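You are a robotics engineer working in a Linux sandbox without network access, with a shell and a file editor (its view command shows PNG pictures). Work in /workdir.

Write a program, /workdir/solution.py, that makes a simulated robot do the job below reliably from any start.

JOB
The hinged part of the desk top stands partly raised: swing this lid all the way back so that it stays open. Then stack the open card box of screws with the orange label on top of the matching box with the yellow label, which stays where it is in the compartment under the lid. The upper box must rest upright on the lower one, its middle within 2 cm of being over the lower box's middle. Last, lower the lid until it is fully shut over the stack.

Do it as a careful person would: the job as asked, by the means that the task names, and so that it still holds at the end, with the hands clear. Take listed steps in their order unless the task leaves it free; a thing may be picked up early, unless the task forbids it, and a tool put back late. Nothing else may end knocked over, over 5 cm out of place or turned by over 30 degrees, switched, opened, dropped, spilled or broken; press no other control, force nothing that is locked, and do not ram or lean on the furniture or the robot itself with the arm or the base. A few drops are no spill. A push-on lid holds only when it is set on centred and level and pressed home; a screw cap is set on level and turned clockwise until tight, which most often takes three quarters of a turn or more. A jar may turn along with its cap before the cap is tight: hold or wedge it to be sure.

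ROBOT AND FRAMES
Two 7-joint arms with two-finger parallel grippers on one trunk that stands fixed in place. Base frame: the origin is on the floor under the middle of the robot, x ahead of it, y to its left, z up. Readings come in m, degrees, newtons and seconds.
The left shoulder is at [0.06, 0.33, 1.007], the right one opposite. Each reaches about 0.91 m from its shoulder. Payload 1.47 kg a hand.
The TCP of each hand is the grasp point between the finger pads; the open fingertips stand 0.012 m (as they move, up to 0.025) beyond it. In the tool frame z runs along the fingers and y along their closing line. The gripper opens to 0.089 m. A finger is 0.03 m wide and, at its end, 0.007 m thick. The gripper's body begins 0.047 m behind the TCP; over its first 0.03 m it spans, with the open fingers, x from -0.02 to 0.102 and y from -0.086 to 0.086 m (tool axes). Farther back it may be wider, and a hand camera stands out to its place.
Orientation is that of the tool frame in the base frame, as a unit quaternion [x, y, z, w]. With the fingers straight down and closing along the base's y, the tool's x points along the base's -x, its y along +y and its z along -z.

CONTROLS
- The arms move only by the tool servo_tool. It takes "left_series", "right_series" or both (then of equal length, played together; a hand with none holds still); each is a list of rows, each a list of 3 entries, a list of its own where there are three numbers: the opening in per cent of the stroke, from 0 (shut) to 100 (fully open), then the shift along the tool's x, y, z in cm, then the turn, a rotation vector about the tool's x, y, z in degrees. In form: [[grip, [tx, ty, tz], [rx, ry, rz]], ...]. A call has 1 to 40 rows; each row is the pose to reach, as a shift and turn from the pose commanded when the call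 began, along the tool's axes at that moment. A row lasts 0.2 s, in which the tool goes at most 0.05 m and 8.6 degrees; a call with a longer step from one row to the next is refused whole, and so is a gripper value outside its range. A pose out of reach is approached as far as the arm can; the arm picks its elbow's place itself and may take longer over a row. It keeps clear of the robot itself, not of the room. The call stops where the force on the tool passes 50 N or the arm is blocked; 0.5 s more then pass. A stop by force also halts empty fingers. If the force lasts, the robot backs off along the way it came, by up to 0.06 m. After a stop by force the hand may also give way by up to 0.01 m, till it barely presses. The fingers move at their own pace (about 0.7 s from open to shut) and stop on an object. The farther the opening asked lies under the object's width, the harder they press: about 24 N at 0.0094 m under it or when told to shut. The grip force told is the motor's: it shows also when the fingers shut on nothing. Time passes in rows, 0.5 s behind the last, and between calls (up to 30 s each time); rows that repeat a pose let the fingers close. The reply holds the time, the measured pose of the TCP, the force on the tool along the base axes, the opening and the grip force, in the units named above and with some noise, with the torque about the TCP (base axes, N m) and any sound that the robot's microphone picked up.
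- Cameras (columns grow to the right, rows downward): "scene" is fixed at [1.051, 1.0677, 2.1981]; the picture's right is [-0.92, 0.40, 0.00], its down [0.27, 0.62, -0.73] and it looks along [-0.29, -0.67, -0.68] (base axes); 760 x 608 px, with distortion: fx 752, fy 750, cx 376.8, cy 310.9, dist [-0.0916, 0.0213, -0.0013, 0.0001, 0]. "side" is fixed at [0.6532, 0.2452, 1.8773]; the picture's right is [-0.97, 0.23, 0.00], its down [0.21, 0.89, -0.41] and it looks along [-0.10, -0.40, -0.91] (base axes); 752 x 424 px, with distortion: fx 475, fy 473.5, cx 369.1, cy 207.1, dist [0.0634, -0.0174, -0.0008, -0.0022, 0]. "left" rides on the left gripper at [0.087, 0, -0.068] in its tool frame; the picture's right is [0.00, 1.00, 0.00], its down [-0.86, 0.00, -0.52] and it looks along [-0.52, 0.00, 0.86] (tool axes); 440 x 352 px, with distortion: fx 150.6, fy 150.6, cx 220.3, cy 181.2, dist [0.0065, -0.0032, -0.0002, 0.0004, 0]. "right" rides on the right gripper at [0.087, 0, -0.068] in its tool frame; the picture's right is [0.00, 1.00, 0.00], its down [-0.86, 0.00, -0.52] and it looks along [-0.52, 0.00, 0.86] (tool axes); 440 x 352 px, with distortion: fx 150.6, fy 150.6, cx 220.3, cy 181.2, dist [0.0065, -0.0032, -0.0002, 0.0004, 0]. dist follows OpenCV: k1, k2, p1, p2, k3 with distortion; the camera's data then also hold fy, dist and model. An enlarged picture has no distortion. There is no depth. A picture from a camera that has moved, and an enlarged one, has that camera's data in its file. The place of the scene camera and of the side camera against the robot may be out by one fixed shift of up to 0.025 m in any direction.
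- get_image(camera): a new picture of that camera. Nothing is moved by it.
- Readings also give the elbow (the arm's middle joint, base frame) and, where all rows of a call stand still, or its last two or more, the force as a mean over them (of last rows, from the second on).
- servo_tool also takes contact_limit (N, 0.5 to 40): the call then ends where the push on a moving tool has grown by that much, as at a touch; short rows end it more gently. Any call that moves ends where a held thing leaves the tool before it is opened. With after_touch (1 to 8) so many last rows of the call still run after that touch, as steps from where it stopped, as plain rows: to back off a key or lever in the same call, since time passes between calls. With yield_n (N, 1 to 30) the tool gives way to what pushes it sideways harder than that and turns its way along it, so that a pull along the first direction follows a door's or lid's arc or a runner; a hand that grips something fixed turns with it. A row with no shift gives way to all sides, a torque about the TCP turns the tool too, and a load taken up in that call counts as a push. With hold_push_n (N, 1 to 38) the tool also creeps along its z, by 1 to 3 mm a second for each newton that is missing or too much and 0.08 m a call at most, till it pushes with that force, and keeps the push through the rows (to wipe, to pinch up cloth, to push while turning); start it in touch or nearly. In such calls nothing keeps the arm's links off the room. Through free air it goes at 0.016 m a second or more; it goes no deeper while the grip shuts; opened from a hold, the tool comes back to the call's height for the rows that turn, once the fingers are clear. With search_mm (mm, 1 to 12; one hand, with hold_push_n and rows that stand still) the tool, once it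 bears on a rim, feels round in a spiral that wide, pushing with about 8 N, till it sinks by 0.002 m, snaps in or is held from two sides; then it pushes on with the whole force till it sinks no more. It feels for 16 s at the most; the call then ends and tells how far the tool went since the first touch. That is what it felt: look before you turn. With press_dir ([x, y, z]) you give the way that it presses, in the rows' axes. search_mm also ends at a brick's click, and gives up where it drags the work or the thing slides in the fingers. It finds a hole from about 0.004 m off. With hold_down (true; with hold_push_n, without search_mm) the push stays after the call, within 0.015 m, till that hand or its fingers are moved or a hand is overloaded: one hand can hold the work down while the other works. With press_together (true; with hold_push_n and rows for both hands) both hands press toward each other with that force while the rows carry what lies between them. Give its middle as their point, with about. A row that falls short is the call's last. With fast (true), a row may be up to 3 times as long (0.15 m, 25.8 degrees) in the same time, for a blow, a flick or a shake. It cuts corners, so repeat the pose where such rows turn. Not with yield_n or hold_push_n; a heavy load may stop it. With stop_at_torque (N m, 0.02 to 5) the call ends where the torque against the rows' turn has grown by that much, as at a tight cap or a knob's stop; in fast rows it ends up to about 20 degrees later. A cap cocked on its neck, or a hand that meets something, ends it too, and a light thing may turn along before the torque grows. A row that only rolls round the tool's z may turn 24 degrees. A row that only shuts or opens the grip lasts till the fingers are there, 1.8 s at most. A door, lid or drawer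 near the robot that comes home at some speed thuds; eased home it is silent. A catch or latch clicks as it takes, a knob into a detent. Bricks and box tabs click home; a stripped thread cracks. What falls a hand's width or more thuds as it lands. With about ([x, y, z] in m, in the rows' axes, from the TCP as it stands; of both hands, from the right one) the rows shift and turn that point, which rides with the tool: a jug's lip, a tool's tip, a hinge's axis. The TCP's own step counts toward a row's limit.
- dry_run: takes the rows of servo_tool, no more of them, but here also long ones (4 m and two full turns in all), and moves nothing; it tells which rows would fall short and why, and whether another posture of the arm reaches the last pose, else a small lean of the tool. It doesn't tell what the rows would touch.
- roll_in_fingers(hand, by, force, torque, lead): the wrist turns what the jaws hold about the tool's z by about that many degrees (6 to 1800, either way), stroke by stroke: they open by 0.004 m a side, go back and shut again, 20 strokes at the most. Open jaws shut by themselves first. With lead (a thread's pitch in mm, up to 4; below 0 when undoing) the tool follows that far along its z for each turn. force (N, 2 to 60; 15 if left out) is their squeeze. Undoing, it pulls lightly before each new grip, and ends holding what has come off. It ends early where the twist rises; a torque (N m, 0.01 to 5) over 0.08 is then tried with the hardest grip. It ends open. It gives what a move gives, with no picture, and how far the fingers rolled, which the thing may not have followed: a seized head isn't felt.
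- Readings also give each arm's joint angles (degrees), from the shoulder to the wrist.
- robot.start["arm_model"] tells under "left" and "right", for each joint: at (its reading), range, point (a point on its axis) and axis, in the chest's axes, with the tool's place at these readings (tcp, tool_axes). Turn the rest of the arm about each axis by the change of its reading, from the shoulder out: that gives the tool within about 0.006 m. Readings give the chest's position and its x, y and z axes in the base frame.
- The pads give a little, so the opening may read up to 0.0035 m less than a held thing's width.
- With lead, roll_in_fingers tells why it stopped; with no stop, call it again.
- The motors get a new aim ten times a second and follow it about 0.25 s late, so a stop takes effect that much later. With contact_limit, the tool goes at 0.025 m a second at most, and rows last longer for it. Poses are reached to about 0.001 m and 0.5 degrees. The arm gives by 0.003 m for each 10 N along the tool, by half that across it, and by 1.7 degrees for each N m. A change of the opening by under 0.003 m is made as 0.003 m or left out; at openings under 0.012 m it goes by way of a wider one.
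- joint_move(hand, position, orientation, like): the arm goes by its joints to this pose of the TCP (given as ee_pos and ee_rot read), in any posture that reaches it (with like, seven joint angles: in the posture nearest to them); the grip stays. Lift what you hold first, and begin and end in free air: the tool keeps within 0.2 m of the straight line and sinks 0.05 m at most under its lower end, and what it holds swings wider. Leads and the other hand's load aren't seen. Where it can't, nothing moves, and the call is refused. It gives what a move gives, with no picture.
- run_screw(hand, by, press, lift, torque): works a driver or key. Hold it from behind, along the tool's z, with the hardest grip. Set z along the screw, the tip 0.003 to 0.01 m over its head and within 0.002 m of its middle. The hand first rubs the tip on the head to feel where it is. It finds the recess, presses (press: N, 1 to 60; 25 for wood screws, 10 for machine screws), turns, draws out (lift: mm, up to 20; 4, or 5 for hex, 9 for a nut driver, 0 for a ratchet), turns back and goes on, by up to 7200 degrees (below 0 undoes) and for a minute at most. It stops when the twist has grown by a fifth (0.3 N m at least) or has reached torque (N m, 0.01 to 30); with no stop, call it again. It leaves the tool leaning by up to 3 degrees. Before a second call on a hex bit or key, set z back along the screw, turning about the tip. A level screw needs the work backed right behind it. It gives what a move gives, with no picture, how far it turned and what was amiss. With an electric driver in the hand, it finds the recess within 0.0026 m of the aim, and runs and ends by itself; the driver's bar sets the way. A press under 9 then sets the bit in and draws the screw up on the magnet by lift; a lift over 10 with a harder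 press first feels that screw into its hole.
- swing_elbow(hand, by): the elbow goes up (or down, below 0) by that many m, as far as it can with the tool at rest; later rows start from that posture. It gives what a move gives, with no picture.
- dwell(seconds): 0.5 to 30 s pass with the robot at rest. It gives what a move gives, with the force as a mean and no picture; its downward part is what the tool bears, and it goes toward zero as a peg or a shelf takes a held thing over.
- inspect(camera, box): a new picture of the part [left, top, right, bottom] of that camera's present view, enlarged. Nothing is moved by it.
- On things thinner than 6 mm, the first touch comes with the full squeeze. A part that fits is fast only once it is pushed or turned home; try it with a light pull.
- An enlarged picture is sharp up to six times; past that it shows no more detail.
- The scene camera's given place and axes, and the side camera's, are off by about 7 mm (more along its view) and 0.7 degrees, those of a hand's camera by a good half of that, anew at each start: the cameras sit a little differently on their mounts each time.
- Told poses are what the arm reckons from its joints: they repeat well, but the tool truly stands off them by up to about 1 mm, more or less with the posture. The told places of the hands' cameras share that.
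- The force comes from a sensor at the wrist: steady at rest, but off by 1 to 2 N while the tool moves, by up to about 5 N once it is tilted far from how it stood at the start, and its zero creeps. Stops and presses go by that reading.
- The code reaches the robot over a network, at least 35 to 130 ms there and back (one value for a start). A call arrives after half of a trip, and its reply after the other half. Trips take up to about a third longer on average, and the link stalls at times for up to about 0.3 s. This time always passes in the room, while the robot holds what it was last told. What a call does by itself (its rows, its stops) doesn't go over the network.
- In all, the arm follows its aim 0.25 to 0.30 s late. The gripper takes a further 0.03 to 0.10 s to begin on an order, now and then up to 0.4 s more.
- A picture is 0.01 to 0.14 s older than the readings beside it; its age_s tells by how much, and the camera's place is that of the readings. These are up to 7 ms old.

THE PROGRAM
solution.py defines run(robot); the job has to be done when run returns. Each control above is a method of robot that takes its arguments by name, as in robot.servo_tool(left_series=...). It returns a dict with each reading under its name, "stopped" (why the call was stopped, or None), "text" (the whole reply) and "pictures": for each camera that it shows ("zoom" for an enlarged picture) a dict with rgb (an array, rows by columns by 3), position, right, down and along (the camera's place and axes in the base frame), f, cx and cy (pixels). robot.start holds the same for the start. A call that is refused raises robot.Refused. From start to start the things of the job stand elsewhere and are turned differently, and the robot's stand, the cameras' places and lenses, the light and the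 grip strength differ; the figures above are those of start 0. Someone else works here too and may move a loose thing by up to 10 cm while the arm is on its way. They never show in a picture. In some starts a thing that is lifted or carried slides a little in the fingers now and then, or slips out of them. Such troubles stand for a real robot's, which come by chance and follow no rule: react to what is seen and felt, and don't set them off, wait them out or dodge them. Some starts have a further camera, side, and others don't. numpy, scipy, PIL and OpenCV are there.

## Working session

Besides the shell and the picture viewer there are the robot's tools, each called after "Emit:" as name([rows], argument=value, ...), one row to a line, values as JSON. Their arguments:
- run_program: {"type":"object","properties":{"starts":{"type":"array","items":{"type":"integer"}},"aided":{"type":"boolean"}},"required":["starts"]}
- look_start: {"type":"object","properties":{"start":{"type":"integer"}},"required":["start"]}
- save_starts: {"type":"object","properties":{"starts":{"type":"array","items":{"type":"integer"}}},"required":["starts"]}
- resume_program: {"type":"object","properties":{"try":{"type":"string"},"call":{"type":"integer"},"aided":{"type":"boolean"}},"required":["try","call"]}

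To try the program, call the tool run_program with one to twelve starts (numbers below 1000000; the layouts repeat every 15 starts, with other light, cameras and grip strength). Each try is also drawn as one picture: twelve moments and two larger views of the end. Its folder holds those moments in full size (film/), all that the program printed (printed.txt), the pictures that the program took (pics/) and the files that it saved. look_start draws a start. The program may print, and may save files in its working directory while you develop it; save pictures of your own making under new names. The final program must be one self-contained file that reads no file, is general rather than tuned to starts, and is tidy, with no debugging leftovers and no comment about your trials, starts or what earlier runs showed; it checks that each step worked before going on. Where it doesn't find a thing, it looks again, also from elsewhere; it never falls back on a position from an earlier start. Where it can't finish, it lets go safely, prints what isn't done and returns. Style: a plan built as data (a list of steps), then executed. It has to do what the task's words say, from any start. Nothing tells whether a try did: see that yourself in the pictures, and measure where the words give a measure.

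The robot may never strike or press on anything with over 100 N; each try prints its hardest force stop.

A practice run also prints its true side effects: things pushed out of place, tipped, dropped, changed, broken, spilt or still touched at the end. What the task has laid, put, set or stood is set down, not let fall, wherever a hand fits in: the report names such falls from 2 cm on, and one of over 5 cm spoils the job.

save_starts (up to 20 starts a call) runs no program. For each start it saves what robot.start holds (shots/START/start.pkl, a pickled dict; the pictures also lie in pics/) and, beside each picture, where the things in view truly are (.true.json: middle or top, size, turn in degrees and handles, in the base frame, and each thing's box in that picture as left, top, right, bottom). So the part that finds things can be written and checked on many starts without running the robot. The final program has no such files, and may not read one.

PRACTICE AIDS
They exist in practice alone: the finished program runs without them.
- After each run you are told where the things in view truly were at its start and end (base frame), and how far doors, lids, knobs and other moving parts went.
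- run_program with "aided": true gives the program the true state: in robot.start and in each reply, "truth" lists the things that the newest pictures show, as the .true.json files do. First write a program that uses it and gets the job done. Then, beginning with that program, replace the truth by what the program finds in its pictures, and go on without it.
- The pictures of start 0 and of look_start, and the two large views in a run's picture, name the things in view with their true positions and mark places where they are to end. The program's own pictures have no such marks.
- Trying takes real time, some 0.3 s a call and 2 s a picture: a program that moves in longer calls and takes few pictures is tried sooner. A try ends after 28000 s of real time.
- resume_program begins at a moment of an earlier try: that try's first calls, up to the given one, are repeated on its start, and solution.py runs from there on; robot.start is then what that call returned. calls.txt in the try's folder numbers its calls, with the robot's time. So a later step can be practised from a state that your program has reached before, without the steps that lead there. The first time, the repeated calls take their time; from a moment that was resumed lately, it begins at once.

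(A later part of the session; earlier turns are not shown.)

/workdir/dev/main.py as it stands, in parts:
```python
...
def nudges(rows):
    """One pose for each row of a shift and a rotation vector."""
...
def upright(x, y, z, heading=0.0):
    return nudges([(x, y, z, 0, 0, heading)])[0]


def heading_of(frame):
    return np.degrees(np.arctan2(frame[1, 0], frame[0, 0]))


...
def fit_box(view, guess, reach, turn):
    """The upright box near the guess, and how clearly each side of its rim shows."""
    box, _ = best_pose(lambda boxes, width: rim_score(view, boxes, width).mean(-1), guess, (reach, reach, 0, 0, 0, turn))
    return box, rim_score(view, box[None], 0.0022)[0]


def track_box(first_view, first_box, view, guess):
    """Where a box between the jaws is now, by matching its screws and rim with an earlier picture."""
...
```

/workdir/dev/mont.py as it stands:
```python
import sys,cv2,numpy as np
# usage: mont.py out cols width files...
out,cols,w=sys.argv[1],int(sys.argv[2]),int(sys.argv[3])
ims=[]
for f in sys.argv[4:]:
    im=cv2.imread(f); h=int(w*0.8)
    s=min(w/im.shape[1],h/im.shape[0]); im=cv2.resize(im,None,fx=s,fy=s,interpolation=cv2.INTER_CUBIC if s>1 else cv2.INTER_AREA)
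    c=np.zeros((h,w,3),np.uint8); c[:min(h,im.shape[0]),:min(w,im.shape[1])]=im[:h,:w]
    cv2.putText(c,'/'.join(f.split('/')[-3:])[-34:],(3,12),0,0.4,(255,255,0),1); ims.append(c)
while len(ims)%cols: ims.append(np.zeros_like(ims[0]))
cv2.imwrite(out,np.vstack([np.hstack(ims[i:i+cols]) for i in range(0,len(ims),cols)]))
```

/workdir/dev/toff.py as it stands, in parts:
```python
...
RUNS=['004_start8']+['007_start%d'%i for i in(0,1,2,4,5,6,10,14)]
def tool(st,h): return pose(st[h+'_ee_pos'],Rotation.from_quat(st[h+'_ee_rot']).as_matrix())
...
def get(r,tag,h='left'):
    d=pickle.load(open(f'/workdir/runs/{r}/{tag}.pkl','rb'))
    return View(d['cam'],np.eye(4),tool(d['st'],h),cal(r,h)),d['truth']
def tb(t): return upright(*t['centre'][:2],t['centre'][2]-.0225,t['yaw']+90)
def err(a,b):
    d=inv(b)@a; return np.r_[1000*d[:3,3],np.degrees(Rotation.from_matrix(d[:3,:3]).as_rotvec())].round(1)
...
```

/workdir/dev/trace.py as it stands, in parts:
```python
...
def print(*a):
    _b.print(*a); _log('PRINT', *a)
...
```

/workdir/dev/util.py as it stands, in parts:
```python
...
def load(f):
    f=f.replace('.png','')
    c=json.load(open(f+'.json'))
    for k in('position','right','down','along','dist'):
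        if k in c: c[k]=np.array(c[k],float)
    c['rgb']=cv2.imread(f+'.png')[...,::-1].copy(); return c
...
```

```bash
cd /workdir && sed -n 420,860p dev/main.py; cat dev/trace.py; cat dev/mk.sh
```

```text
            count = max(1, int(np.ceil(max(gap(start, target) / step, np.degrees(norm(turn)) / min(7, 250 * step)))))
            path += [pose(start[:3, 3] + t * (target - start)[:3, 3],
                          start[:3, :3] @ Rotation.from_rotvec(t * turn).as_matrix())
                     for t in np.linspace(0, 1, count + 1)[1:]]
        for first in range(1, len(path), 40):
            rows = [[min(100.0, 100 * self.opening / OPEN), (100 * row[:3, 3]).tolist(),
                     np.degrees(Rotation.from_matrix(row[:3, :3]).as_rotvec()).tolist()]
                    for row in inv(self.pose) @ path[first:first + 40]]
            self.readings = self.robot.servo_tool(**{f"{self.name}_series": rows}, **options)
            if self.readings["stopped"]:
                return True
        return False

    def move(self, target, step=0.04, tolerance=0.008):
        """Go straight through free air, and make sure of arriving."""
        stopped = self.play([target, target], step)
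        if gap(self.pose, target) > 0.002:
            self.settle()
            require(not stopped or "block" in self.readings["text"] or norm(self.force) < 10, "the hand met something")
            self.play([target, target], min(step, 0.015), contact_limit=15)
        require(gap(self.pose, target) < tolerance, f"the {self.name} hand did not get where it should")

    def touch(self, target, limit, step=0.005):
        """Go slowly until the hand meets something. True if it did."""
        return self.play([target], step, contact_limit=limit)

    def swing(self, target, posture):
        """Go by the joints, through wide free air, into a posture like the given one."""
        goal = self.frame @ target
        self.readings = self.robot.joint_move(
            hand=self.name, position=goal[:3, 3].tolist(),
            orientation=Rotation.from_matrix(goal[:3, :3]).as_quat().tolist(), like=posture)
        self.move(target)

    def set_opening(self, opening):
        self.opening = opening
        self.play([self.pose] * 4)

    def holds_box(self):
        return self.opening == HOLD and HOLD + 0.002 < self.read("gripper_width") < LOOSE - 0.004


# ---------------------------------------------------------------- choosing grasps

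def block(*spans, step=0.012):
    return lattice(*[np.linspace(a, b, 1 + int(np.ceil((b - a) / step))) for a, b in spans])


def gripper_points():
    """Points that outline the gripper at its loose opening, with its camera (tool frame)."""
    pad = LOOSE / 2
    finger = np.vstack([block((-0.016, 0.016), (pad, pad + 0.008), (-0.027, 0.014)),
                        block((-0.008, 0.008), (pad + 0.016, pad + 0.016), (-0.027, 0.003)),
                        block((-0.013, 0.013), (pad + 0.035, pad + 0.035), (-0.055, -0.027)),
                        block((-0.007, 0.007), (0.084, 0.084), (-0.075, -0.055))])
    body = [block((-x, x), (-0.06, 0.06), (z, z), step=0.03) for x, z in ((0.02, -0.047), (0.028, -0.08), (0.038, -0.14))]
    plug = block((-0.054, -0.054), (-0.021, 0.021), (-0.122, -0.081), step=0.021)
    camera = block((0.072, 0.108), (-0.02, 0.02), (-0.098, -0.06), step=0.02)
    return np.vstack([finger, finger * (1, -1, 1), *body, plug, camera])


GRIPPER = gripper_points()
BOX_WALLS = block((-0.056, 0.056), (-0.036, 0.036), (0.01, BOX_HEIGHT), step=0.04)


def clearance(points, solids):
    """Each point's distance from the nearest of the solids, negative inside."""
    outside = np.abs(points[:, None] - solids.mean(1)) - (solids[:, 1] - solids[:, 0]) / 2
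    return (norm(np.maximum(outside, 0), axis=2) + np.minimum(outside.max(2), 0)).min(1)


def rate_hand(tool, shoulder, other_box=None):
    """High where the pose is well in reach and leaves room round gripper and wrist."""
    axis = tool[:3, 2]
    flange = tool[:3, 3] - TOOL_LENGTH * axis
    inward = unit(np.cross(axis, np.cross(shoulder - flange, axis)))
    wrist, aside = flange + WRIST_OFFSET * inward, 0.07 * np.cross(axis, inward)
    reach = WRIST_REACH - norm(shoulder - wrist)
    points = carried(tool, GRIPPER)
    room = clearance(points, OBSTACLES).min()
    if other_box is not None:
        solid = np.array([[(*-RIM, 0), (*RIM, BOX_HEIGHT)]])
        room = min(room, clearance(carried(inv(other_box), points), solid).min())
    joints = np.array([flange + 0.1 * axis, flange + 0.05 * axis, flange, wrist + aside, wrist - aside])
    wrist_room = clearance(joints, OBSTACLES).min() - 0.045
    return 2 * min(room / 0.02, 1) + 2 * min(wrist_room / 0.025, 1) + 1.5 * min(reach / 0.025, 1) + min(reach, 0) * 300


def grasp_pose(tilt, back):
    """The tool in the box's frame: jaws on the long sides, fingertips a little over the bottom."""
    height = 0.01 + 0.018 * np.cos(np.radians(tilt)) + 0.015 * np.sin(np.radians(tilt))
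    return hand_pose((-back, 0, height), 0, tilt)


def choose_seat(lower, grasp, shoulder, failed):
    """The best pose for the upper box. Turned against the lower one, it rests on all four walls."""
    def rate(seat):
        room = clearance(carried(seat, BOX_WALLS), OBSTACLES).min()
        tried = sum(gap(seat, bad) < 0.01 and turn_between(seat, bad) < 20 for bad in failed)
        return (rate_hand(seat @ grasp, shoulder) + min(room / 0.02, 1) + min(turn_between(seat, lower) / 30, 1)
                - abs(heading_of(seat) + 20) / 300 - 2 * tried)

    seats = [upright(*lower[:2, 3], STACK_TOP, heading) for heading in range(-100, 100, 5)]
    return max(((rate(seat), seat) for seat in seats), key=lambda option: option[0])


def choose_grasp(upper, lower, shoulder, failed_grasps, failed_seats):
    """The grasp that suits both picking and placing, with the end of the box that faces ahead."""
    ends = [box for box in (upper, upper @ upright(0, 0, 0, 180)) if abs(heading_of(box)) < 110]
    options = []
    for tilt, back in itertools.product(range(10, 50, 5), (0, 0.015, 0.03)):
        grasp = grasp_pose(tilt, back)
        value = choose_seat(lower, grasp, shoulder, failed_seats)[0] - 15 * back - abs(tilt - 15) / 100
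        for box in ends:
            tried = sum(gap(box @ grasp, bad, 2) < 0.01 for bad in failed_grasps)
            options.append((value + rate_hand(box @ grasp, shoulder, lower) - abs(heading_of(box)) / 300 - 2 * tried, box, grasp))
    return max(options, key=lambda option: option[0])[1:]


# ---------------------------------------------------------------- the job

Lookout = namedtuple("Lookout", "pose area level")
BENCH, INSIDE = ((-0.02, 0.4), (0.31, 0.85)), ((0.0, 0.45), (-0.3, 0.3))
OVER_BENCH = [hand_pose((0.05, 0.44, 0.98), 0, 25), hand_pose((0.1, 0.55, 0.93), 10, 30)]
OVER_INSIDE = [hand_pose((0.06, 0.18, 0.9), -25, 25), hand_pose((0.06, 0.08, 0.88), -45, 45)]
WATCH_POSE = hand_pose((0.08, -0.19, 0.89), 50, 50)
LEFT_REST = hand_pose((0, 0.6, 1.05), 0, 25)


class Job:
    """The steps of the job. Each checks its own effect and raises Trouble if that is missing."""

    def __init__(self, robot):
        self.left, self.right = Hand(robot, "left"), Hand(robot, "right")
        self.lid_y = self.angle = None
        self.lower = self.upper = self.watched = self.grasp = self.as_gripped = self.seat = None
        self.failed_grasps, self.failed_seats = [], []
        self.desk_looks = itertools.cycle([(0, 0), (-0.1, 0.06), (0.08, 0.1)])

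    @property
    def shoulder(self):
        return carried(inv(self.left.frame), self.left.shoulder)

    # The desk and its lid

    def find_desk(self):
        y, z = next(self.desk_looks)
        hands = {self.left: [self.left.look()], self.right: [self.right.look()]}
        self.left.swing(hand_pose((0.42, 0.36 - y, 1.22 + z), 0, 20), NATURAL_POSTURE)
        self.right.move(hand_pose((0.33, -0.18 + y, 1.19 + z), -18, 45, False))
        for hand, views in hands.items():
            views.append(hand.look())
            error = camera_error(views)
            hand.mount_error = hand.mount_error + error
            for view in views:
                view.origin += view.tool[:3, :3] @ error
        views = hands[self.left] + hands[self.right]
        found, match = search_desk(views)
        require(match > 15, "the desk does not show clearly")
        desk = upright(found[0], found[1], 0, found[2])
        in_front_of_shoulder = np.interp(found[0], (0.45, 0.6), (-0.18, -0.3))
        self.lid_y = float(np.clip(carried(inv(desk), (found[0], in_front_of_shoulder, 0))[1], -0.2, 0.2))
        self.right.move(desk @ self.lid_lookout())
        found, _ = fit_desk(views + [self.right.look()] * 2, found)
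        self.left.frame = self.right.frame = upright(found[0], found[1], 0, found[2])
        self.angle = found[3]

    def lid_lookout(self):
        return hand_pose((-0.12, self.lid_y, 1.17), -18, 45, False)

    def leave_lid(self):
        """Back the right hand off along its fingers, and see how the lid stands."""
        self.right.play([self.right.pose @ pose((0, 0, -0.07))], 0.015)
        self.right.move(self.lid_lookout(), 0.03, tolerance=0.05)
        self.angle = lid_angle(self.right.look())

    def open_lid(self):
        """Slide the shut fingers under the front strip and lift it along its arc to the stop."""
        def under(angle):
            return hand_pose(lid_point(angle, INNER_TIP, self.lid_y) + (0.01, 0, -0.016), -18, 90, False)

        hand, start = self.right, self.angle
        hand.opening = 0.0
        hand.move(shifted(under(start), x=-0.07, z=-0.02))
        require(not hand.touch(shifted(under(start), z=-0.02), 8), "the fingers did not get under the lid")
        swing = [under(angle) for angle in np.arange(start - 1, LID_OPEN - 4, 1.5)]
        require(not hand.play(swing), "the lid stuck on its way")
        hand.play([under(angle) for angle in np.arange(max(start - 1, LID_OPEN - 4), LID_OPEN + 4.5, 0.25)], contact_limit=18)
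        hand.play([shifted(hand.pose, x=-0.012, z=-0.015), shifted(hand.pose, x=-0.08, z=-0.03)])
        hand.move(hand_pose((-0.05, self.lid_y, 1.1), -18, 60, False))
        self.angle = lid_angle(hand.look())
        require(self.angle > LID_OPEN - 2.5, f"the lid stands at {self.angle:.0f} degrees")

    def on_strip(self, angle, height, heading, pitch, clear=0.0):
        """The shut fingertips on the outside of the front strip, this far from its lower edge."""
        up = unit(KNEE - TIP)
        out = np.array([up[1], -up[0]])
        spot = lid_point(angle, TIP + height * up + clear * out, self.lid_y)
        tips = carried(hand_pose((0, 0, 0), heading, pitch, False), SHUT_FINGERTIPS)
        leading = tips[np.argmin(tips @ (lid_point(angle, out) - HINGE))]
        return hand_pose(spot - leading, heading, pitch, False)

    def guide_lid(self, finger, angles, speeds):
        """Press the fingertips toward the hinge and lead the lid down through these angles."""
        hand = self.right
        hand.move(shifted(finger(angles[0], 0.018), x=-0.06), 0.03)
        require(not hand.touch(finger(angles[0], 0.018), 8), "the hand met the lid too early")
        unloaded = hand.force
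        hand.touch(finger(angles[0], 0), 6)
        for start, end, speed in zip(angles, angles[1:], speeds):
            offset = (hand.pose - finger(start, 0))[:3, 3]
            inward = unit((HINGE - carried(finger((start + end) / 2, 0), (0, 0, 0.024))) * (1, 0, 1))
            arc = np.linspace(start, end, int((start - end) / speed) + 2)[1:]
            stopped = hand.play([shifted(finger(angle, 0), *offset) for angle in arc],
                                hold_push_n=float(np.clip(8 - unloaded @ inward, 2, 16)),
                                press_dir=(inward @ hand.pose[:3, :3]).tolist())
            require(not stopped and gap(hand.pose, finger(end, 0)) < 0.02, "the lid did not follow the fingers")

    def draw_lid_forward(self):
        def finger(angle, clear):
            return self.on_strip(angle, 0.036, -18, np.interp(angle, (35, LID_OPEN), (55, 84)), clear)

        if self.angle < 42:
            return
        self.right.move(shifted(finger(self.angle, 0.018), x=-0.2), 0.04)
        angles = np.linspace(self.angle, 35, int((self.angle - 35) / 12) + 2)
        self.guide_lid(finger, angles, itertools.repeat(1.2))
        self.right.play([finger(35, 0.03)], 0.015)
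        self.right.move(self.lid_lookout())
        self.angle = lid_angle(self.right.look())
        require(self.angle < 42, f"the lid stands at {self.angle:.0f} degrees")

    def ease_lid_shut(self):
        def finger(angle, clear):
            return self.on_strip(angle, 0.125, -25, np.interp(angle, (0, 35), (50, 35)), clear)

        def on_top(height):
            tool = hand_pose(lid_point(0, (0.475, KNEE[1] + height), self.lid_y), -25, 25, False)
            return tool @ pose((-0.015, 0, -0.024))

        require(self.angle < 42, "the lid is still wide open")
        hand = self.right
        stages = [(end, speed) for end, speed in ((23, 1.2), (12, 1.0), (3, 0.6), (-1.5, 0.25)) if end < self.angle - 1]
        self.guide_lid(finger, [self.angle] + [end for end, _ in stages], [speed for _, speed in stages])
        hand.play([finger(0, 0.03), finger(8, 0.03)], 0.02)
        hand.move(on_top(0.05), 0.02)
        felt = hand.touch(on_top(0.012), 8) or hand.touch(on_top(-0.012), 8, 0.0015)
        proud = hand.pose[2, 3] - on_top(0)[2, 3]
        hand.play([shifted(hand.pose, z=0.05), shifted(hand.pose, x=-0.1, z=0.3)], 0.03)
        require(felt and proud < 0.006, "the lid does not feel shut")
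        self.angle = lid_angle(hand.look())
        require(self.angle < 2.5, f"the lid stands at {self.angle:.0f} degrees")

    # The boxes

    def boxes_seen(self, hand, area, level):
        view = hand.look()
        for guess in likely_boxes(view, area, level)[:3]:
            close = hand.zoom(view, guess)
            box, sides = fit_box(close, guess, 0.03, 88)
            if is_screw_box(close, box, sides):
                yield box

    def box_near(self, hand, guess, reach=0.012):
        """The box if it stands about there, else None."""
        close = hand.zoom(hand.look(), guess, 0.075 + reach)
        box, sides = fit_box(close, guess, reach, 12)
        return box if sides.mean() > 0.4 and np.sort(sides)[1] > 0.2 else None

    def search(self, lookouts):
        for lookout in lookouts:
            self.left.move(lookout.pose, tolerance=0.1)
            yield from self.boxes_seen(self.left, lookout.area, lookout.level)

    def take_watch(self):
        self.right.swing(WATCH_POSE, NATURAL_POSTURE)

    def find_lower_box(self):
        if self.lower is not None and self.upper[2, 3] > FLOOR_TOP + 0.02 and gap(self.lower, self.upper, 2) < 0.04:
            return
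        boxes = self.search(Lookout(at, INSIDE, FLOOR_TOP) for at in OVER_INSIDE)
        first = next(boxes, None)
        require(first is not None, "no box of screws shows in the compartment")
        self.lower = first
        self.watched = self.box_near(self.right, self.lower)

    def find_upper_box(self):
        lookouts = [Lookout(at, BENCH, BENCH_TOP) for at in OVER_BENCH]
        lookouts += [Lookout(at, INSIDE, level) for at in OVER_INSIDE for level in (STACK_TOP, FLOOR_TOP)]
        self.upper = next((box for box in self.search(lookouts) if gap(box, self.lower) > 0.04), None)
        require(self.upper is not None, "the box to be stacked does not show upright anywhere")

    def held_box(self):
        """Where the box is now, as it may have slid in the fingers."""
        hand = self.left
        require(hand.holds_box(), "the box is not in the fingers")
        box, match = track_box(*self.as_gripped, hand.look(), hand.pose @ inv(self.grasp))
        if match > 0.35:
            self.grasp = inv(box) @ hand.pose
        return hand.pose @ inv(self.grasp)

    def pick_up(self):
        hand = self.left
        self.upper, self.grasp = choose_grasp(self.upper, self.lower, self.shoulder, self.failed_grasps, self.failed_seats)
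        hover = shifted(self.upper @ self.grasp, z=0.065)
        hand.move(shifted(hover, z=max(0.0, CARRY_HEIGHT + 0.08 - hover[2, 3])))
        hand.move(hover, 0.02)
        box = self.box_near(hand, self.upper)
        require(box is not None, "the box is no longer where it stood")
        self.upper = box
        hand.move(shifted(box @ self.grasp, z=0.055), 0.02)
        if hand.touch(box @ self.grasp, 6):
            self.failed_grasps.append(box @ self.grasp)
            raise Trouble("the fingers met something on their way down")
        hand.set_opening(HOLD)
        require(hand.holds_box(), "the fingers did not close on the box")
        self.as_gripped = hand.look(), hand.pose @ inv(self.grasp)
        hand.move(shifted(hand.pose, z=0.02), 0.008)
        self.held_box()

    def carry(self):
        hand = self.left
        hand.move(shifted(hand.pose, z=CARRY_HEIGHT - (hand.pose @ inv(self.grasp))[2, 3]), 0.015)
        for _ in range(3):
            _, self.seat = choose_seat(self.lower, self.grasp, self.shoulder, self.failed_seats)
            hand.move(shifted(self.seat, z=CARRY_HEIGHT - STACK_TOP) @ self.grasp, 0.02)
            self.held_box()
            if not self.lower_box_moved():
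                return
        raise Trouble("the lower box does not stay in one place")

    def lower_box_moved(self):
        if self.watched is None:
            return False
        box = self.box_near(self.right, self.watched)
        if box is None:
            box = next(self.boxes_seen(self.right, INSIDE, FLOOR_TOP), None)
        require(box is not None, "the lower box no longer shows")
        if gap(box, self.watched) < 0.004 and turn_between(box, self.watched) < 5:
            return False
        self.lower, self.watched = shifted(box, *(self.lower - self.watched)[:3, 3]), box
        return True

    def lower_onto(self, seat):
        """Bring the held box down until it is borne. Returns where it then is."""
        hand = self.left
        hand.move(shifted(seat, z=0.03) @ self.grasp, 0.015)
        self.held_box()
        felt = hand.touch(shifted(seat, z=0.015) @ self.grasp, 3) or hand.touch(shifted(seat, z=-0.012) @ self.grasp, 3, 0.002)
        box = self.held_box()
        require(felt, "nothing bears the box")
        return box

    def let_go(self):
        self.left.set_opening(LOOSE)
        self.left.move(shifted(self.left.pose, z=0.15), 0.02, tolerance=0.05)
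        self.left.opening = OPEN

    def set_on_stack(self):
        box = self.lower_onto(self.seat)
        if abs(box[2, 3] - STACK_TOP) > 0.008 or gap(box, self.seat, 2) > STACK_TOLERANCE:
            self.failed_seats.append(self.seat)
            raise Trouble("the box did not come down on the lower one")
        self.let_go()
        self.upper = self.seat

    def check_stack(self):
        box = self.box_near(self.left, self.seat, 0.03)
        require(box is not None, "no level box shows on top of the lower one")
        self.upper = box
        require(gap(box, self.lower, 2) < STACK_TOLERANCE, "the upper box stands off the middle")

    def clear_boxes(self):
        """Put a held box back where it stood, and raise the left hand clear."""
        hand = self.left
        if hand.holds_box():
            hand.move(shifted(hand.pose, z=CARRY_HEIGHT - (hand.pose @ inv(self.grasp))[2, 3]), 0.015)
            hand.move(shifted(self.upper, z=CARRY_HEIGHT - self.upper[2, 3]) @ self.grasp, 0.02)
            self.lower_onto(self.upper)
            self.let_go()
        hand.opening = max(hand.opening, LOOSE)
        hand.move(shifted(hand.pose, z=max(0.0, 0.9 - hand.pose[2, 3])), 0.02, tolerance=0.05)
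        hand.opening = OPEN

    def clear_hands(self):
        self.clear_boxes()
        self.left.move(LEFT_REST, tolerance=0.05)
        self.right.swing(self.lid_lookout(), LID_POSTURE)


Step = namedtuple("Step", "goal action recovery resume_at")


def make_plan(job):
    """Each step, what makes things safe if it fails, and the step to go on from after that."""
    return [
        Step("find the desk", job.find_desk, None, "find the desk"),
        Step("swing the lid back", job.open_lid, job.leave_lid, "swing the lid back"),
        Step("point the right camera at the compartment", job.take_watch, job.leave_lid, "point the right camera at the compartment"),
        Step("find the lower box", job.find_lower_box, job.clear_boxes, "find the lower box"),
        Step("find the upper box", job.find_upper_box, job.clear_boxes, "find the upper box"),
        Step("pick up the upper box", job.pick_up, job.clear_boxes, "find the upper box"),
        Step("carry it over the lower box", job.carry, job.clear_boxes, "find the lower box"),
        Step("set it on the lower box", job.set_on_stack, job.clear_boxes, "find the lower box"),
        Step("confirm the stack", job.check_stack, job.clear_boxes, "find the lower box"),
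        Step("take the hands out of the lid's way", job.clear_hands, None, "take the hands out of the lid's way"),
        Step("draw the lid forward", job.draw_lid_forward, job.leave_lid, "draw the lid forward"),
        Step("ease the lid shut", job.ease_lid_shut, job.leave_lid, "draw the lid forward"),
    ]


def attempt(robot, goal, action):
    try:
        action()
    except (Trouble, robot.Refused) as trouble:
        print(f"Could not {goal}: {trouble}.")
        return False
    return True


def run(robot):
    plan = make_plan(Job(robot))
    goals = [step.goal for step in plan]
    failures = Counter()
    index = 0
    while index < len(plan):
        step = plan[index]
        if attempt(robot, step.goal, step.action):
            index += 1
            continue
        if step.recovery:
            attempt(robot, "get clear", step.recovery)
        failures[step.goal] += 1
        if failures[step.goal] == TRIES:
            print("Not done: " + "; ".join(goals[index:]) + ".")
            return
        index = goals.index(step.resume_at)
    print("The boxes are stacked and the lid is shut.")


# ======== dev trace
import builtins as _b, time as _t
def _log(*a):
    with open('log.txt', 'a') as f: _b.print(*a, file=f)
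def _f(x):
    if isinstance(x, np.ndarray) and x.shape == (4, 4):
        return '<%.4f %.4f %.4f h%.1f t%.1f>' % (*x[:3, 3], heading_of(x), tilt_of(x))
    if isinstance(x, np.ndarray): return str(np.round(x, 3).tolist())
    if isinstance(x, (tuple, list)): return '(' + ', '.join(map(_f, x)) + ')'
    if isinstance(x, (float, np.floating)): return '%.3f' % x
    return str(x) if not isinstance(x, (View, Hand, Job)) else '.'
def _wrap(owner, name, args=False):
    get = (lambda: owner[name]) if isinstance(owner, dict) else (lambda: getattr(owner, name))
    fn = get()
    def g(*a, **k):
        t = _t.process_time(); r = fn(*a, **k)
        _log('  *', name, _f(a) if args else '', '->', _f(r), '[%.1fs]' % (_t.process_time() - t)); return r
    if isinstance(owner, dict): owner[name] = g
    else: setattr(owner, name, g)
for _n in ('camera_error', 'search_desk', 'lid_angle', 'choose_grasp', 'track_box'): _wrap(globals(), _n)
_wrap(globals(), 'is_screw_box', True)
for _n in ('box_near', 'lower_box_moved', 'lower_onto'): _wrap(Job, _n)
_fit_box = fit_box
def fit_box(view, guess, reach, turn):
    r = _fit_box(view, guess, reach, turn)
    if turn < 80: _log('    fit', _f(guess), _f(r))
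    return r
_attempt = attempt
def attempt(robot, goal, action):
    _log('STEP', goal); ok = _attempt(robot, goal, action); j = action.__self__
    _log('  =>', ok, 'desk', _f(j.left.frame), 'angle', _f(j.angle), 'lower', _f(j.lower), 'upper', _f(j.upper), 'seat', _f(j.seat)); return ok
def print(*a):
    _b.print(*a); _log('PRINT', *a)
class _Proxy:
    def __init__(s, r): s.r = r; s.start = r.start; s.Refused = r.Refused; s.n = 0
    def __getattr__(s, name):
        fn = getattr(s.r, name)
        def g(**k):
            s.n += 1; rep = fn(**k)
            if name in ('get_image', 'inspect'): _log('  ', s.n, name, k)
            else:
                h = k.get('hand') or ('left' if 'left_series' in k else 'right' if 'right_series' in k else s.__dict__.get('h', 'left')); s.h = h
                extra = [l[:160] for l in rep['text'].split('\n') if not l.startswith(('left', 'right', 'chest', 'time', 'stop'))]
                _log('  ', s.n, name[:5], h[0], rep['time'], 'n%d' % len(k.get(h + '_series', [])), 'p', rep[h + '_ee_pos'], 'F', rep[h + '_wrist_force'], 'w', rep[h + '_gripper_width'], rep[h + '_gripper_force'],
                     'q', np.round(rep[h + '_joint angles']).astype(int).tolist(), (rep['stopped'] or '')[:110], *extra)
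            return rep
        return g
_run = run
def run(robot): _run(_Proxy(robot))
cd /workdir; cat dev/main.py dev/trace.py > solution.py; python -c "import solution"
```

```bash
cd /workdir && ls runs | tail -20 && ls runs/009_start105 runs/009_start105/pics && grep -n "get_image\|inspect\|fit\|STEP" runs/009_start105/log.txt | cut -c1-220
```

```text
002_start0
003_start0
004_start8
005_start8
006_start8
007_start0
007_start1
007_start10
007_start14
007_start2
007_start4
007_start5
007_start6
009_start100
009_start105
runs/009_start105:
calls.txt
film
film.png
log.txt
pics
printed.txt
solution.py

runs/009_start105/pics:
000_left.json
000_left.png
000_right.json
000_right.png
000_scene.json
000_scene.png
000_side.json
000_side.png
001_left.json
001_left.png
002_right.json
002_right.png
007_left.json
007_left.png
008_right.json
008_right.png
011_right.json
011_right.png
022_right.json
022_right.png
027_left.json
027_left.png
028_zoom.json
028_zoom.png
030_right.json
030_right.png
031_zoom.json
031_zoom.png
033_left.json
033_left.png
034_zoom.json
034_zoom.png
038_left.json
038_left.png
039_zoom.json
039_zoom.png
044_left.json
044_left.png
046_left.json
046_left.png
050_left.json
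050_left.png
053_left.json
053_left.png
057_left.json
057_left.png
060_left.json
060_left.png
061_zoom.json
061_zoom.png
081_right.json
081_right.png
098_right.json
098_right.png
1:STEP find the desk
2:   1 get_image {'camera': 'left'}
3:   2 get_image {'camera': 'right'}
7:   6 get_image {'camera': 'left'}
9:   7 get_image {'camera': 'right'}
13:   9 get_image {'camera': 'right'}
15:STEP swing the lid back
22:   16 get_image {'camera': 'right'}
25:STEP point the right camera at the compartment
29:STEP find the lower box
31:   20 get_image {'camera': 'left'}
32:   21 inspect {'camera': 'left', 'box': [143, 132, 235, 205]}
34:   22 get_image {'camera': 'right'}
35:   23 inspect {'camera': 'right', 'box': [104, 78, 177, 137]}
36:    fit <0.1250 0.2279 0.6000 h-50.0 t0.0> (<0.1204 0.2216 0.6000 h-49.5 t0.0>, [0.8709999918937683, -0.5889999866485596, 0.8920000195503235, 0.34299999475479126])
39:STEP find the upper box
41:   25 get_image {'camera': 'left'}
42:   26 inspect {'camera': 'left', 'box': [183, 102, 299, 195]}
45:STEP pick up the upper box
49:   29 get_image {'camera': 'left'}
50:   30 inspect {'camera': 'left', 'box': [117, 120, 321, 284]}
51:    fit <0.1307 0.4001 0.7500 h0.0 t0.0> (<0.1315 0.4001 0.7500 h0.0 t0.0>, [-0.09799999743700027, 0.6759999990463257, 0.6320000290870667, 0.5450000166893005])
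56:   34 get_image {'camera': 'left'}
58:   36 get_image {'camera': 'left'}
61:STEP carry it over the lower box
64:   39 get_image {'camera': 'left'}
68:STEP set it on the lower box
70:   41 get_image {'camera': 'left'}
74:   44 get_image {'camera': 'left'}
80:STEP confirm the stack
81:   47 get_image {'camera': 'left'}
82:   48 inspect {'camera': 'left', 'box': [137, 143, 302, 274]}
83:    fit <0.1250 0.2279 0.6450 h25.0 t0.0> (<0.1258 0.2279 0.6450 h24.5 t0.0>, [0.8550000190734863, 0.703000009059906, 0.9800000190734863, 0.7540000081062317])
86:STEP take the hands out of the lid's way
92:STEP draw the lid forward
103:   63 get_image {'camera': 'right'}
106:STEP ease the lid shut
119:   76 get_image {'camera': 'right'}
```

```bash
cd /workdir && python dev/mont.py /tmp/m.png 3 600 runs/009_start105/pics/{030_right,031_zoom,028_zoom,038_left,039_zoom,061_zoom}.png
```

```text
(no output)
```

View /tmp/m.png

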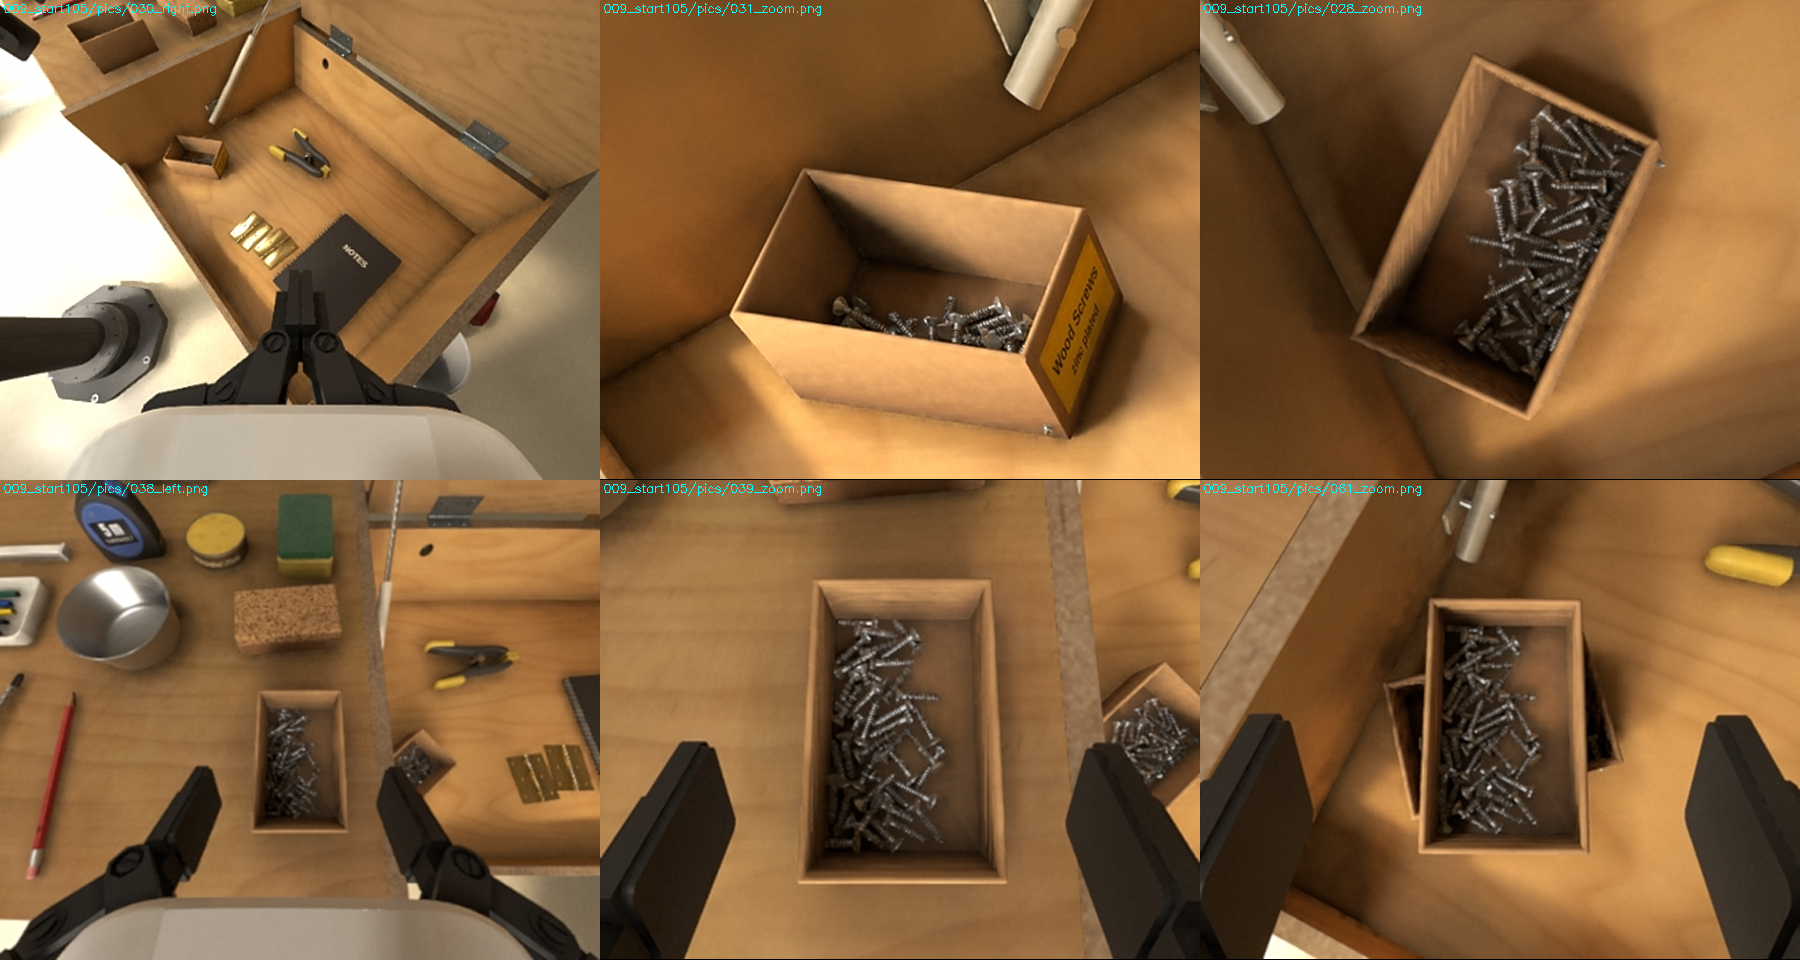

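```bash
cd /workdir && grep -h "track_box\|choose_grasp\|box_near\|  fit" runs/009_start10*/log.txt | cut -c1-200; cat dev/toff.py | head -60; ls runs/007_start0/*.pkl
```

```text
    fit <0.2222 0.1443 0.6000 h-66.0 t0.0> (<0.2179 0.1486 0.6000 h-66.0 t0.0>, [0.9679999947547913, 0.9459999799728394, 0.1860000044107437, 0.9459999799728394])
  * box_near  -> <0.2179 0.1486 0.6000 h-66.0 t0.0> [0.1s]
  * choose_grasp  -> (<0.0484 0.4150 0.7500 h0.0 t0.0>, <-0.0300 0.0000 0.0333 h0.0 t135.0>) [0.3s]
    fit <0.0484 0.4150 0.7500 h0.0 t0.0> (<0.0476 0.4154 0.7500 h-1.0 t0.0>, [0.6389999985694885, 0.6980000138282776, 0.5130000114440918, 0.8690000176429749])
  * box_near  -> <0.0476 0.4154 0.7500 h-1.0 t0.0> [0.1s]
  * track_box  -> (<0.0437 0.4151 0.7585 h-0.9 t7.3>, 0.852) [0.7s]
  * track_box  -> (<0.2171 0.1453 0.7714 h-9.9 t8.2>, 0.605) [0.7s]
    fit <0.2179 0.1486 0.6000 h-66.0 t0.0> (<0.2176 0.1492 0.6000 h-66.0 t0.0>, [0.6019999980926514, 0.8700000047683716, 0.06700000166893005, 0.8999999761581421])
  * box_near  -> <0.2176 0.1492 0.6000 h-66.0 t0.0> [0.1s]
  * track_box  -> (<0.2231 0.1455 0.6721 h-10.1 t3.9>, 0.626) [0.6s]
  * track_box  -> (<0.2215 0.1444 0.6444 h-10.1 t0.9>, 0.625) [0.6s]
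    fit <0.2222 0.1443 0.6450 h-10.0 t0.0> (<0.2227 0.1450 0.6450 h-10.0 t0.0>, [0.6259999871253967, 0.7089999914169312, 0.9139999747276306, 0.8270000219345093])
  * box_near  -> <0.2227 0.1450 0.6450 h-10.0 t0.0> [0.1s]
    fit <0.1250 0.2279 0.6000 h-50.0 t0.0> (<0.1204 0.2216 0.6000 h-49.5 t0.0>, [0.8709999918937683, -0.5889999866485596, 0.8920000195503235, 0.34299999475479126])
  * box_near  -> None [0.1s]
  * choose_grasp  -> (<0.1307 0.4001 0.7500 h0.0 t0.0>, <-0.0300 0.0000 0.0333 h0.0 t135.0>) [0.3s]
    fit <0.1307 0.4001 0.7500 h0.0 t0.0> (<0.1315 0.4001 0.7500 h0.0 t0.0>, [-0.09799999743700027, 0.6759999990463257, 0.6320000290870667, 0.5450000166893005])
  * box_near  -> <0.1315 0.4001 0.7500 h0.0 t0.0> [0.0s]
  * track_box  -> (<0.1312 0.4003 0.7688 h0.1 t0.1>, 0.963) [0.6s]
  * track_box  -> (<0.1259 0.2281 0.7901 h24.9 t0.4>, 0.714) [0.7s]
  * track_box  -> (<0.1247 0.2282 0.6744 h25.0 t0.8>, 0.724) [0.7s]
  * track_box  -> (<0.1258 0.2274 0.6434 h25.2 t0.4>, 0.700) [0.6s]
    fit <0.1250 0.2279 0.6450 h25.0 t0.0> (<0.1258 0.2279 0.6450 h24.5 t0.0>, [0.8550000190734863, 0.703000009059906, 0.9800000190734863, 0.7540000081062317])
  * box_near  -> <0.1258 0.2279 0.6450 h24.5 t0.0> [0.1s]
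import sys; sys.path.insert(0,'/workdir/dev')
from main import *
import base,pickle,time
np.set_printoptions(precision=3,suppress=True,linewidth=170)
assert np.allclose(hand_pose((0,0,0),-25,30)[:3,:3],base.tool_frame(-25,30)) and np.allclose(hand_pose((0,0,0),-25,30,False)[:3,:3],base.tool_frame(-25,30,False))
RUNS=['004_start8']+['007_start%d'%i for i in(0,1,2,4,5,6,10,14)]
def tool(st,h): return pose(st[h+'_ee_pos'],Rotation.from_quat(st[h+'_ee_rot']).as_matrix())
CAL={}
def cal(r,h):
    if (r,h) not in CAL:
        s=pickle.load(open(f"/workdir/shots/{r.split('start')[1]}/start.pkl",'rb'))
        CAL[r,h]=camera_error([View(s['pictures'][h],np.eye(4),tool(s,h),np.zeros(3))])
    return CAL[r,h]
def get(r,tag,h='left'):
    d=pickle.load(open(f'/workdir/runs/{r}/{tag}.pkl','rb'))
    return View(d['cam'],np.eye(4),tool(d['st'],h),cal(r,h)),d['truth']
def tb(t): return upright(*t['centre'][:2],t['centre'][2]-.0225,t['yaw']+90)
def err(a,b):
    d=inv(b)@a; return np.r_[1000*d[:3,3],np.degrees(Rotation.from_matrix(d[:3,:3]).as_rotvec())].round(1)
if __name__=='__main__':
  for r in RUNS:
    v0,T0=get(r,'grip_full'); B0=tb(T0['box of hinge screws'])
    for tag in('down0','lift','carry','low','touch'):
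        v,T=get(r,tag+'_full'); B=tb(T['box of hinge screws']); t=time.time()
        G=v.tool@inv(v0.tool)@B0
        b,s=track_box(v0,B0,v,G@nudges([(.007,0,-.005,0,6,0)])[0])
        print(tag,r,'tilt',round(180-tilt_of(v.tool)),T['box of hinge screws']['tilt'],'vs truth',err(b,B),'vs rigid',err(b,G)[[0,2,4]],s.round(2),round(time.time()-t,1))
runs/007_start0/above_full.pkl
runs/007_start0/bench2_full.pkl
runs/007_start0/bench2_zoom.pkl
runs/007_start0/bench_full.pkl
runs/007_start0/carry_full.pkl
runs/007_start0/comp2_full.pkl
runs/007_start0/comp2_zoom.pkl
runs/007_start0/comp_full.pkl
runs/007_start0/down0_full.pkl
runs/007_start0/grip_full.pkl
runs/007_start0/half_full.pkl
runs/007_start0/hover0_full.pkl
runs/007_start0/hover0_zoom.pkl
runs/007_start0/lid_open_full.pkl
runs/007_start0/lid_open_scene_full.pkl
runs/007_start0/lid_pre_full.pkl
runs/007_start0/lid_stage_full.pkl
runs/007_start0/lift_full.pkl
runs/007_start0/low_full.pkl
runs/007_start0/park_full.pkl
runs/007_start0/shut_full.pkl
runs/007_start0/shut_left_full.pkl
runs/007_start0/shut_scene_full.pkl
runs/007_start0/stack_full.pkl
runs/007_start0/stack_zoom.pkl
runs/007_start0/touch_full.pkl
runs/007_start0/watch_carry_full.pkl
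runs/007_start0/watch_low_full.pkl
runs/007_start0/watch_low_zoom.pkl
runs/007_start0/watch_stack_full.pkl
runs/007_start0/watch_stack_zoom.pkl
```

```bash
cd /workdir && python dev/mont.py /tmp/m.png 3 560 runs/009_start105/pics/{044_left,050_left,057_left}.png runs/009_start100/pics/0[3-4]*_left.png
```

```text
(no output)
```

View /tmp/m.png

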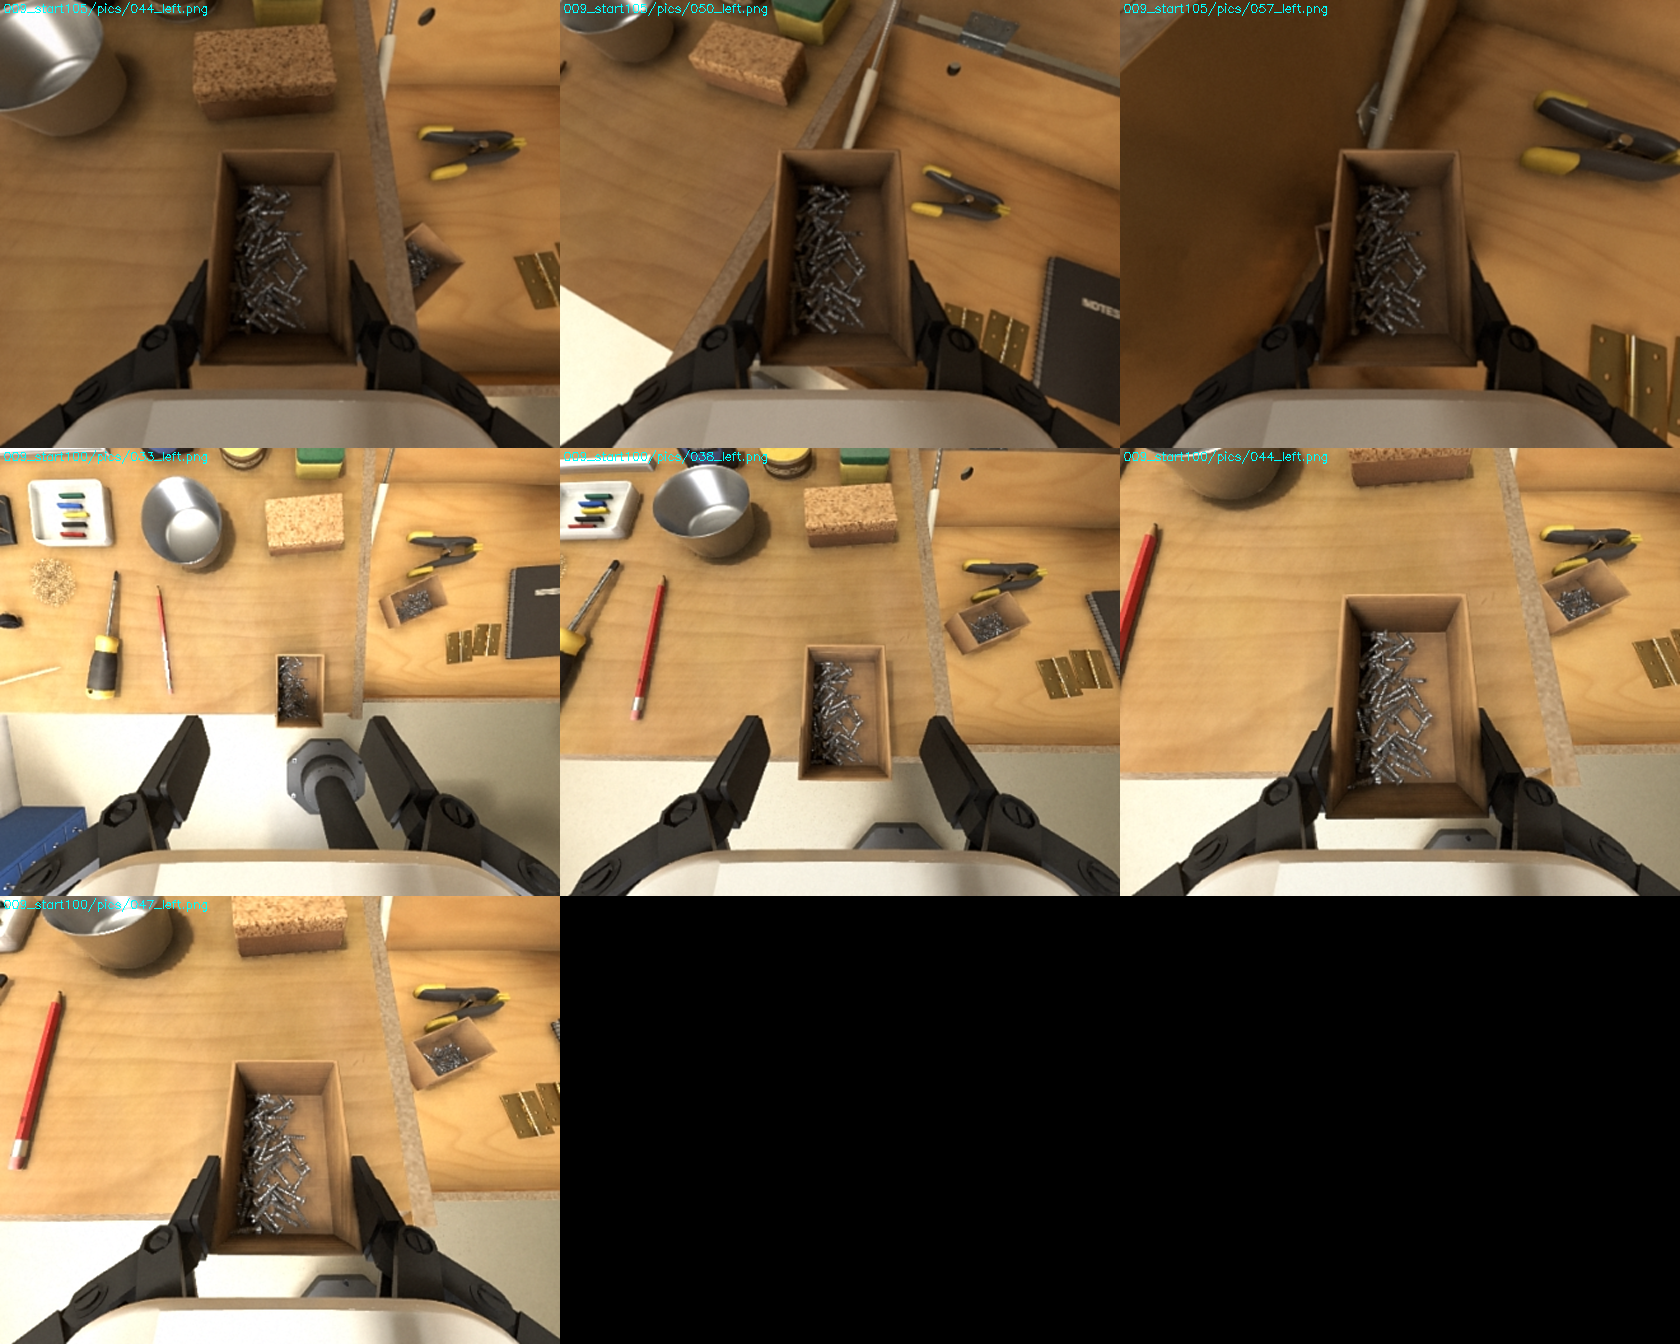

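```bash
cd /workdir && cat > dev/t2.py <<'E'
from toff import *
for r in RUNS:
    v0,T0=get(r,'hover0_full'); v1,T1=get(r,'grip_full')
    B=tb(T0['box of hinge screws'])
    if abs(heading_of(B)-heading_of(v1.tool@upright(0,0,0,0)))>90 and 0: pass
    vz,_=get(r,'hover0_zoom')
    b0,s0=fit_box(vz,B,0.03,88)
    b,s=track_box(v0,b0,v1,b0@nudges([(.012,0,-.005,0,6,0)])[0])
    b2,s2=fit_box(v1,b0@nudges([(.012,0,0,0,0,0)])[0],0.03,8)
    print(r,'hoverfit',err(b0,B),s0.round(2),'| track',err(b,b0),s.round(2),'| gripfit',err(b2,b0)[[0,1,5]],s2.round(2))
E
cd dev && python t2.py; cd .. ; python - <<'E'
import pickle,cv2,numpy as np
rows=[]
for r in ['007_start0','007_start5','007_start10']:
    ims=[]
    for t in ['watch_carry_full','watch_low_full','watch_low_zoom','watch_stack_zoom']:
        d=pickle.load(open(f'runs/{r}/{t}.pkl','rb')); ims.append(cv2.resize(d['cam']['rgb'][...,::-1],(440,352)))
    rows.append(np.hstack(ims))
cv2.imwrite('/tmp/m.png',np.vstack(rows))
E
```

```text
004_start8 hoverfit [-0.4  2.3  0.   0.   0.  -1. ] [0.99 0.5  0.39 0.87] | track [-1.4  0.  -3.6 -0.   2.   0. ] 0.59 | gripfit [0.4 2.6 1.5] [0.91 0.   0.17 0.65]
007_start0 hoverfit [-0.4 -1.5  0.   0.   0.  -0.5] [0.42 0.64 0.23 0.87] | track [ 0.4  1.9 -0.8  0.   3.   0. ] 0.52 | gripfit [0.8 3.  0. ] [ 0.6   0.96 -0.28  0.74]
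007_start1 hoverfit [ 1.1 -0.8  0.   0.   0.   0. ] [1.   0.89 0.43 0.78] | track [-0.5  1.1 -1.8  0.   1.   0. ] 0.7 | gripfit [ 0.  -2.3 -1. ] [0.92 0.43 0.3  0.18]
007_start2 hoverfit [ 0.8  1.9  0.   0.   0.  -1. ] [0.99 0.49 0.16 0.7 ] | track [-1.8 -0.8 -3.2  0.   0.5  0. ] 0.65 | gripfit [0.  1.5 2. ] [ 0.94 -0.15  0.33  0.73]
007_start4 hoverfit [0.4 1.5 0.  0.  0.  0.5] [0.82 0.71 0.41 0.81] | track [-0.4 -1.1 -0.7 -0.  -0.5 -0. ] 0.6 | gripfit [-0.4 -2.6  1.5] [0.66 0.   0.56 0.28]
007_start5 hoverfit [-0.8  4.1  0.   0.   0.   0. ] [0.9  0.58 0.54 0.66] | track [-1.  -1.1 -3.3  0.   1.5  0. ] 0.58 | gripfit [20.6 -5.2  1. ] [0.   0.86 0.47 0.23]
007_start6 hoverfit [ 0.8 -1.5  0.   0.   0.   0. ] [0.79 0.08 0.28 0.81] | track [ 0.   0.8 -0.7  0.  -1.5  0. ] 0.55 | gripfit [-1.1  2.6 -1. ] [0.93 0.   0.26 0.45]
007_start10 hoverfit [-1.5  0.4  0.   0.   0.  -0.5] [0.78 0.92 0.45 0.85] | track [ 0.4  0.8 -0.4  0.   1.5  0. ] 0.61 | gripfit [0.8 2.3 1. ] [ 0.73  0.98 -0.31  0.81]
007_start14 hoverfit [-0.4 -1.9  0.   0.   0.   0. ] [0.86 0.46 0.46 0.65] | track [-0.8  2.3 -1.   0.   2.   0. ] 0.59 | gripfit [-0.8  4.9  0.5] [0.72 0.51 0.2  0.63]
```

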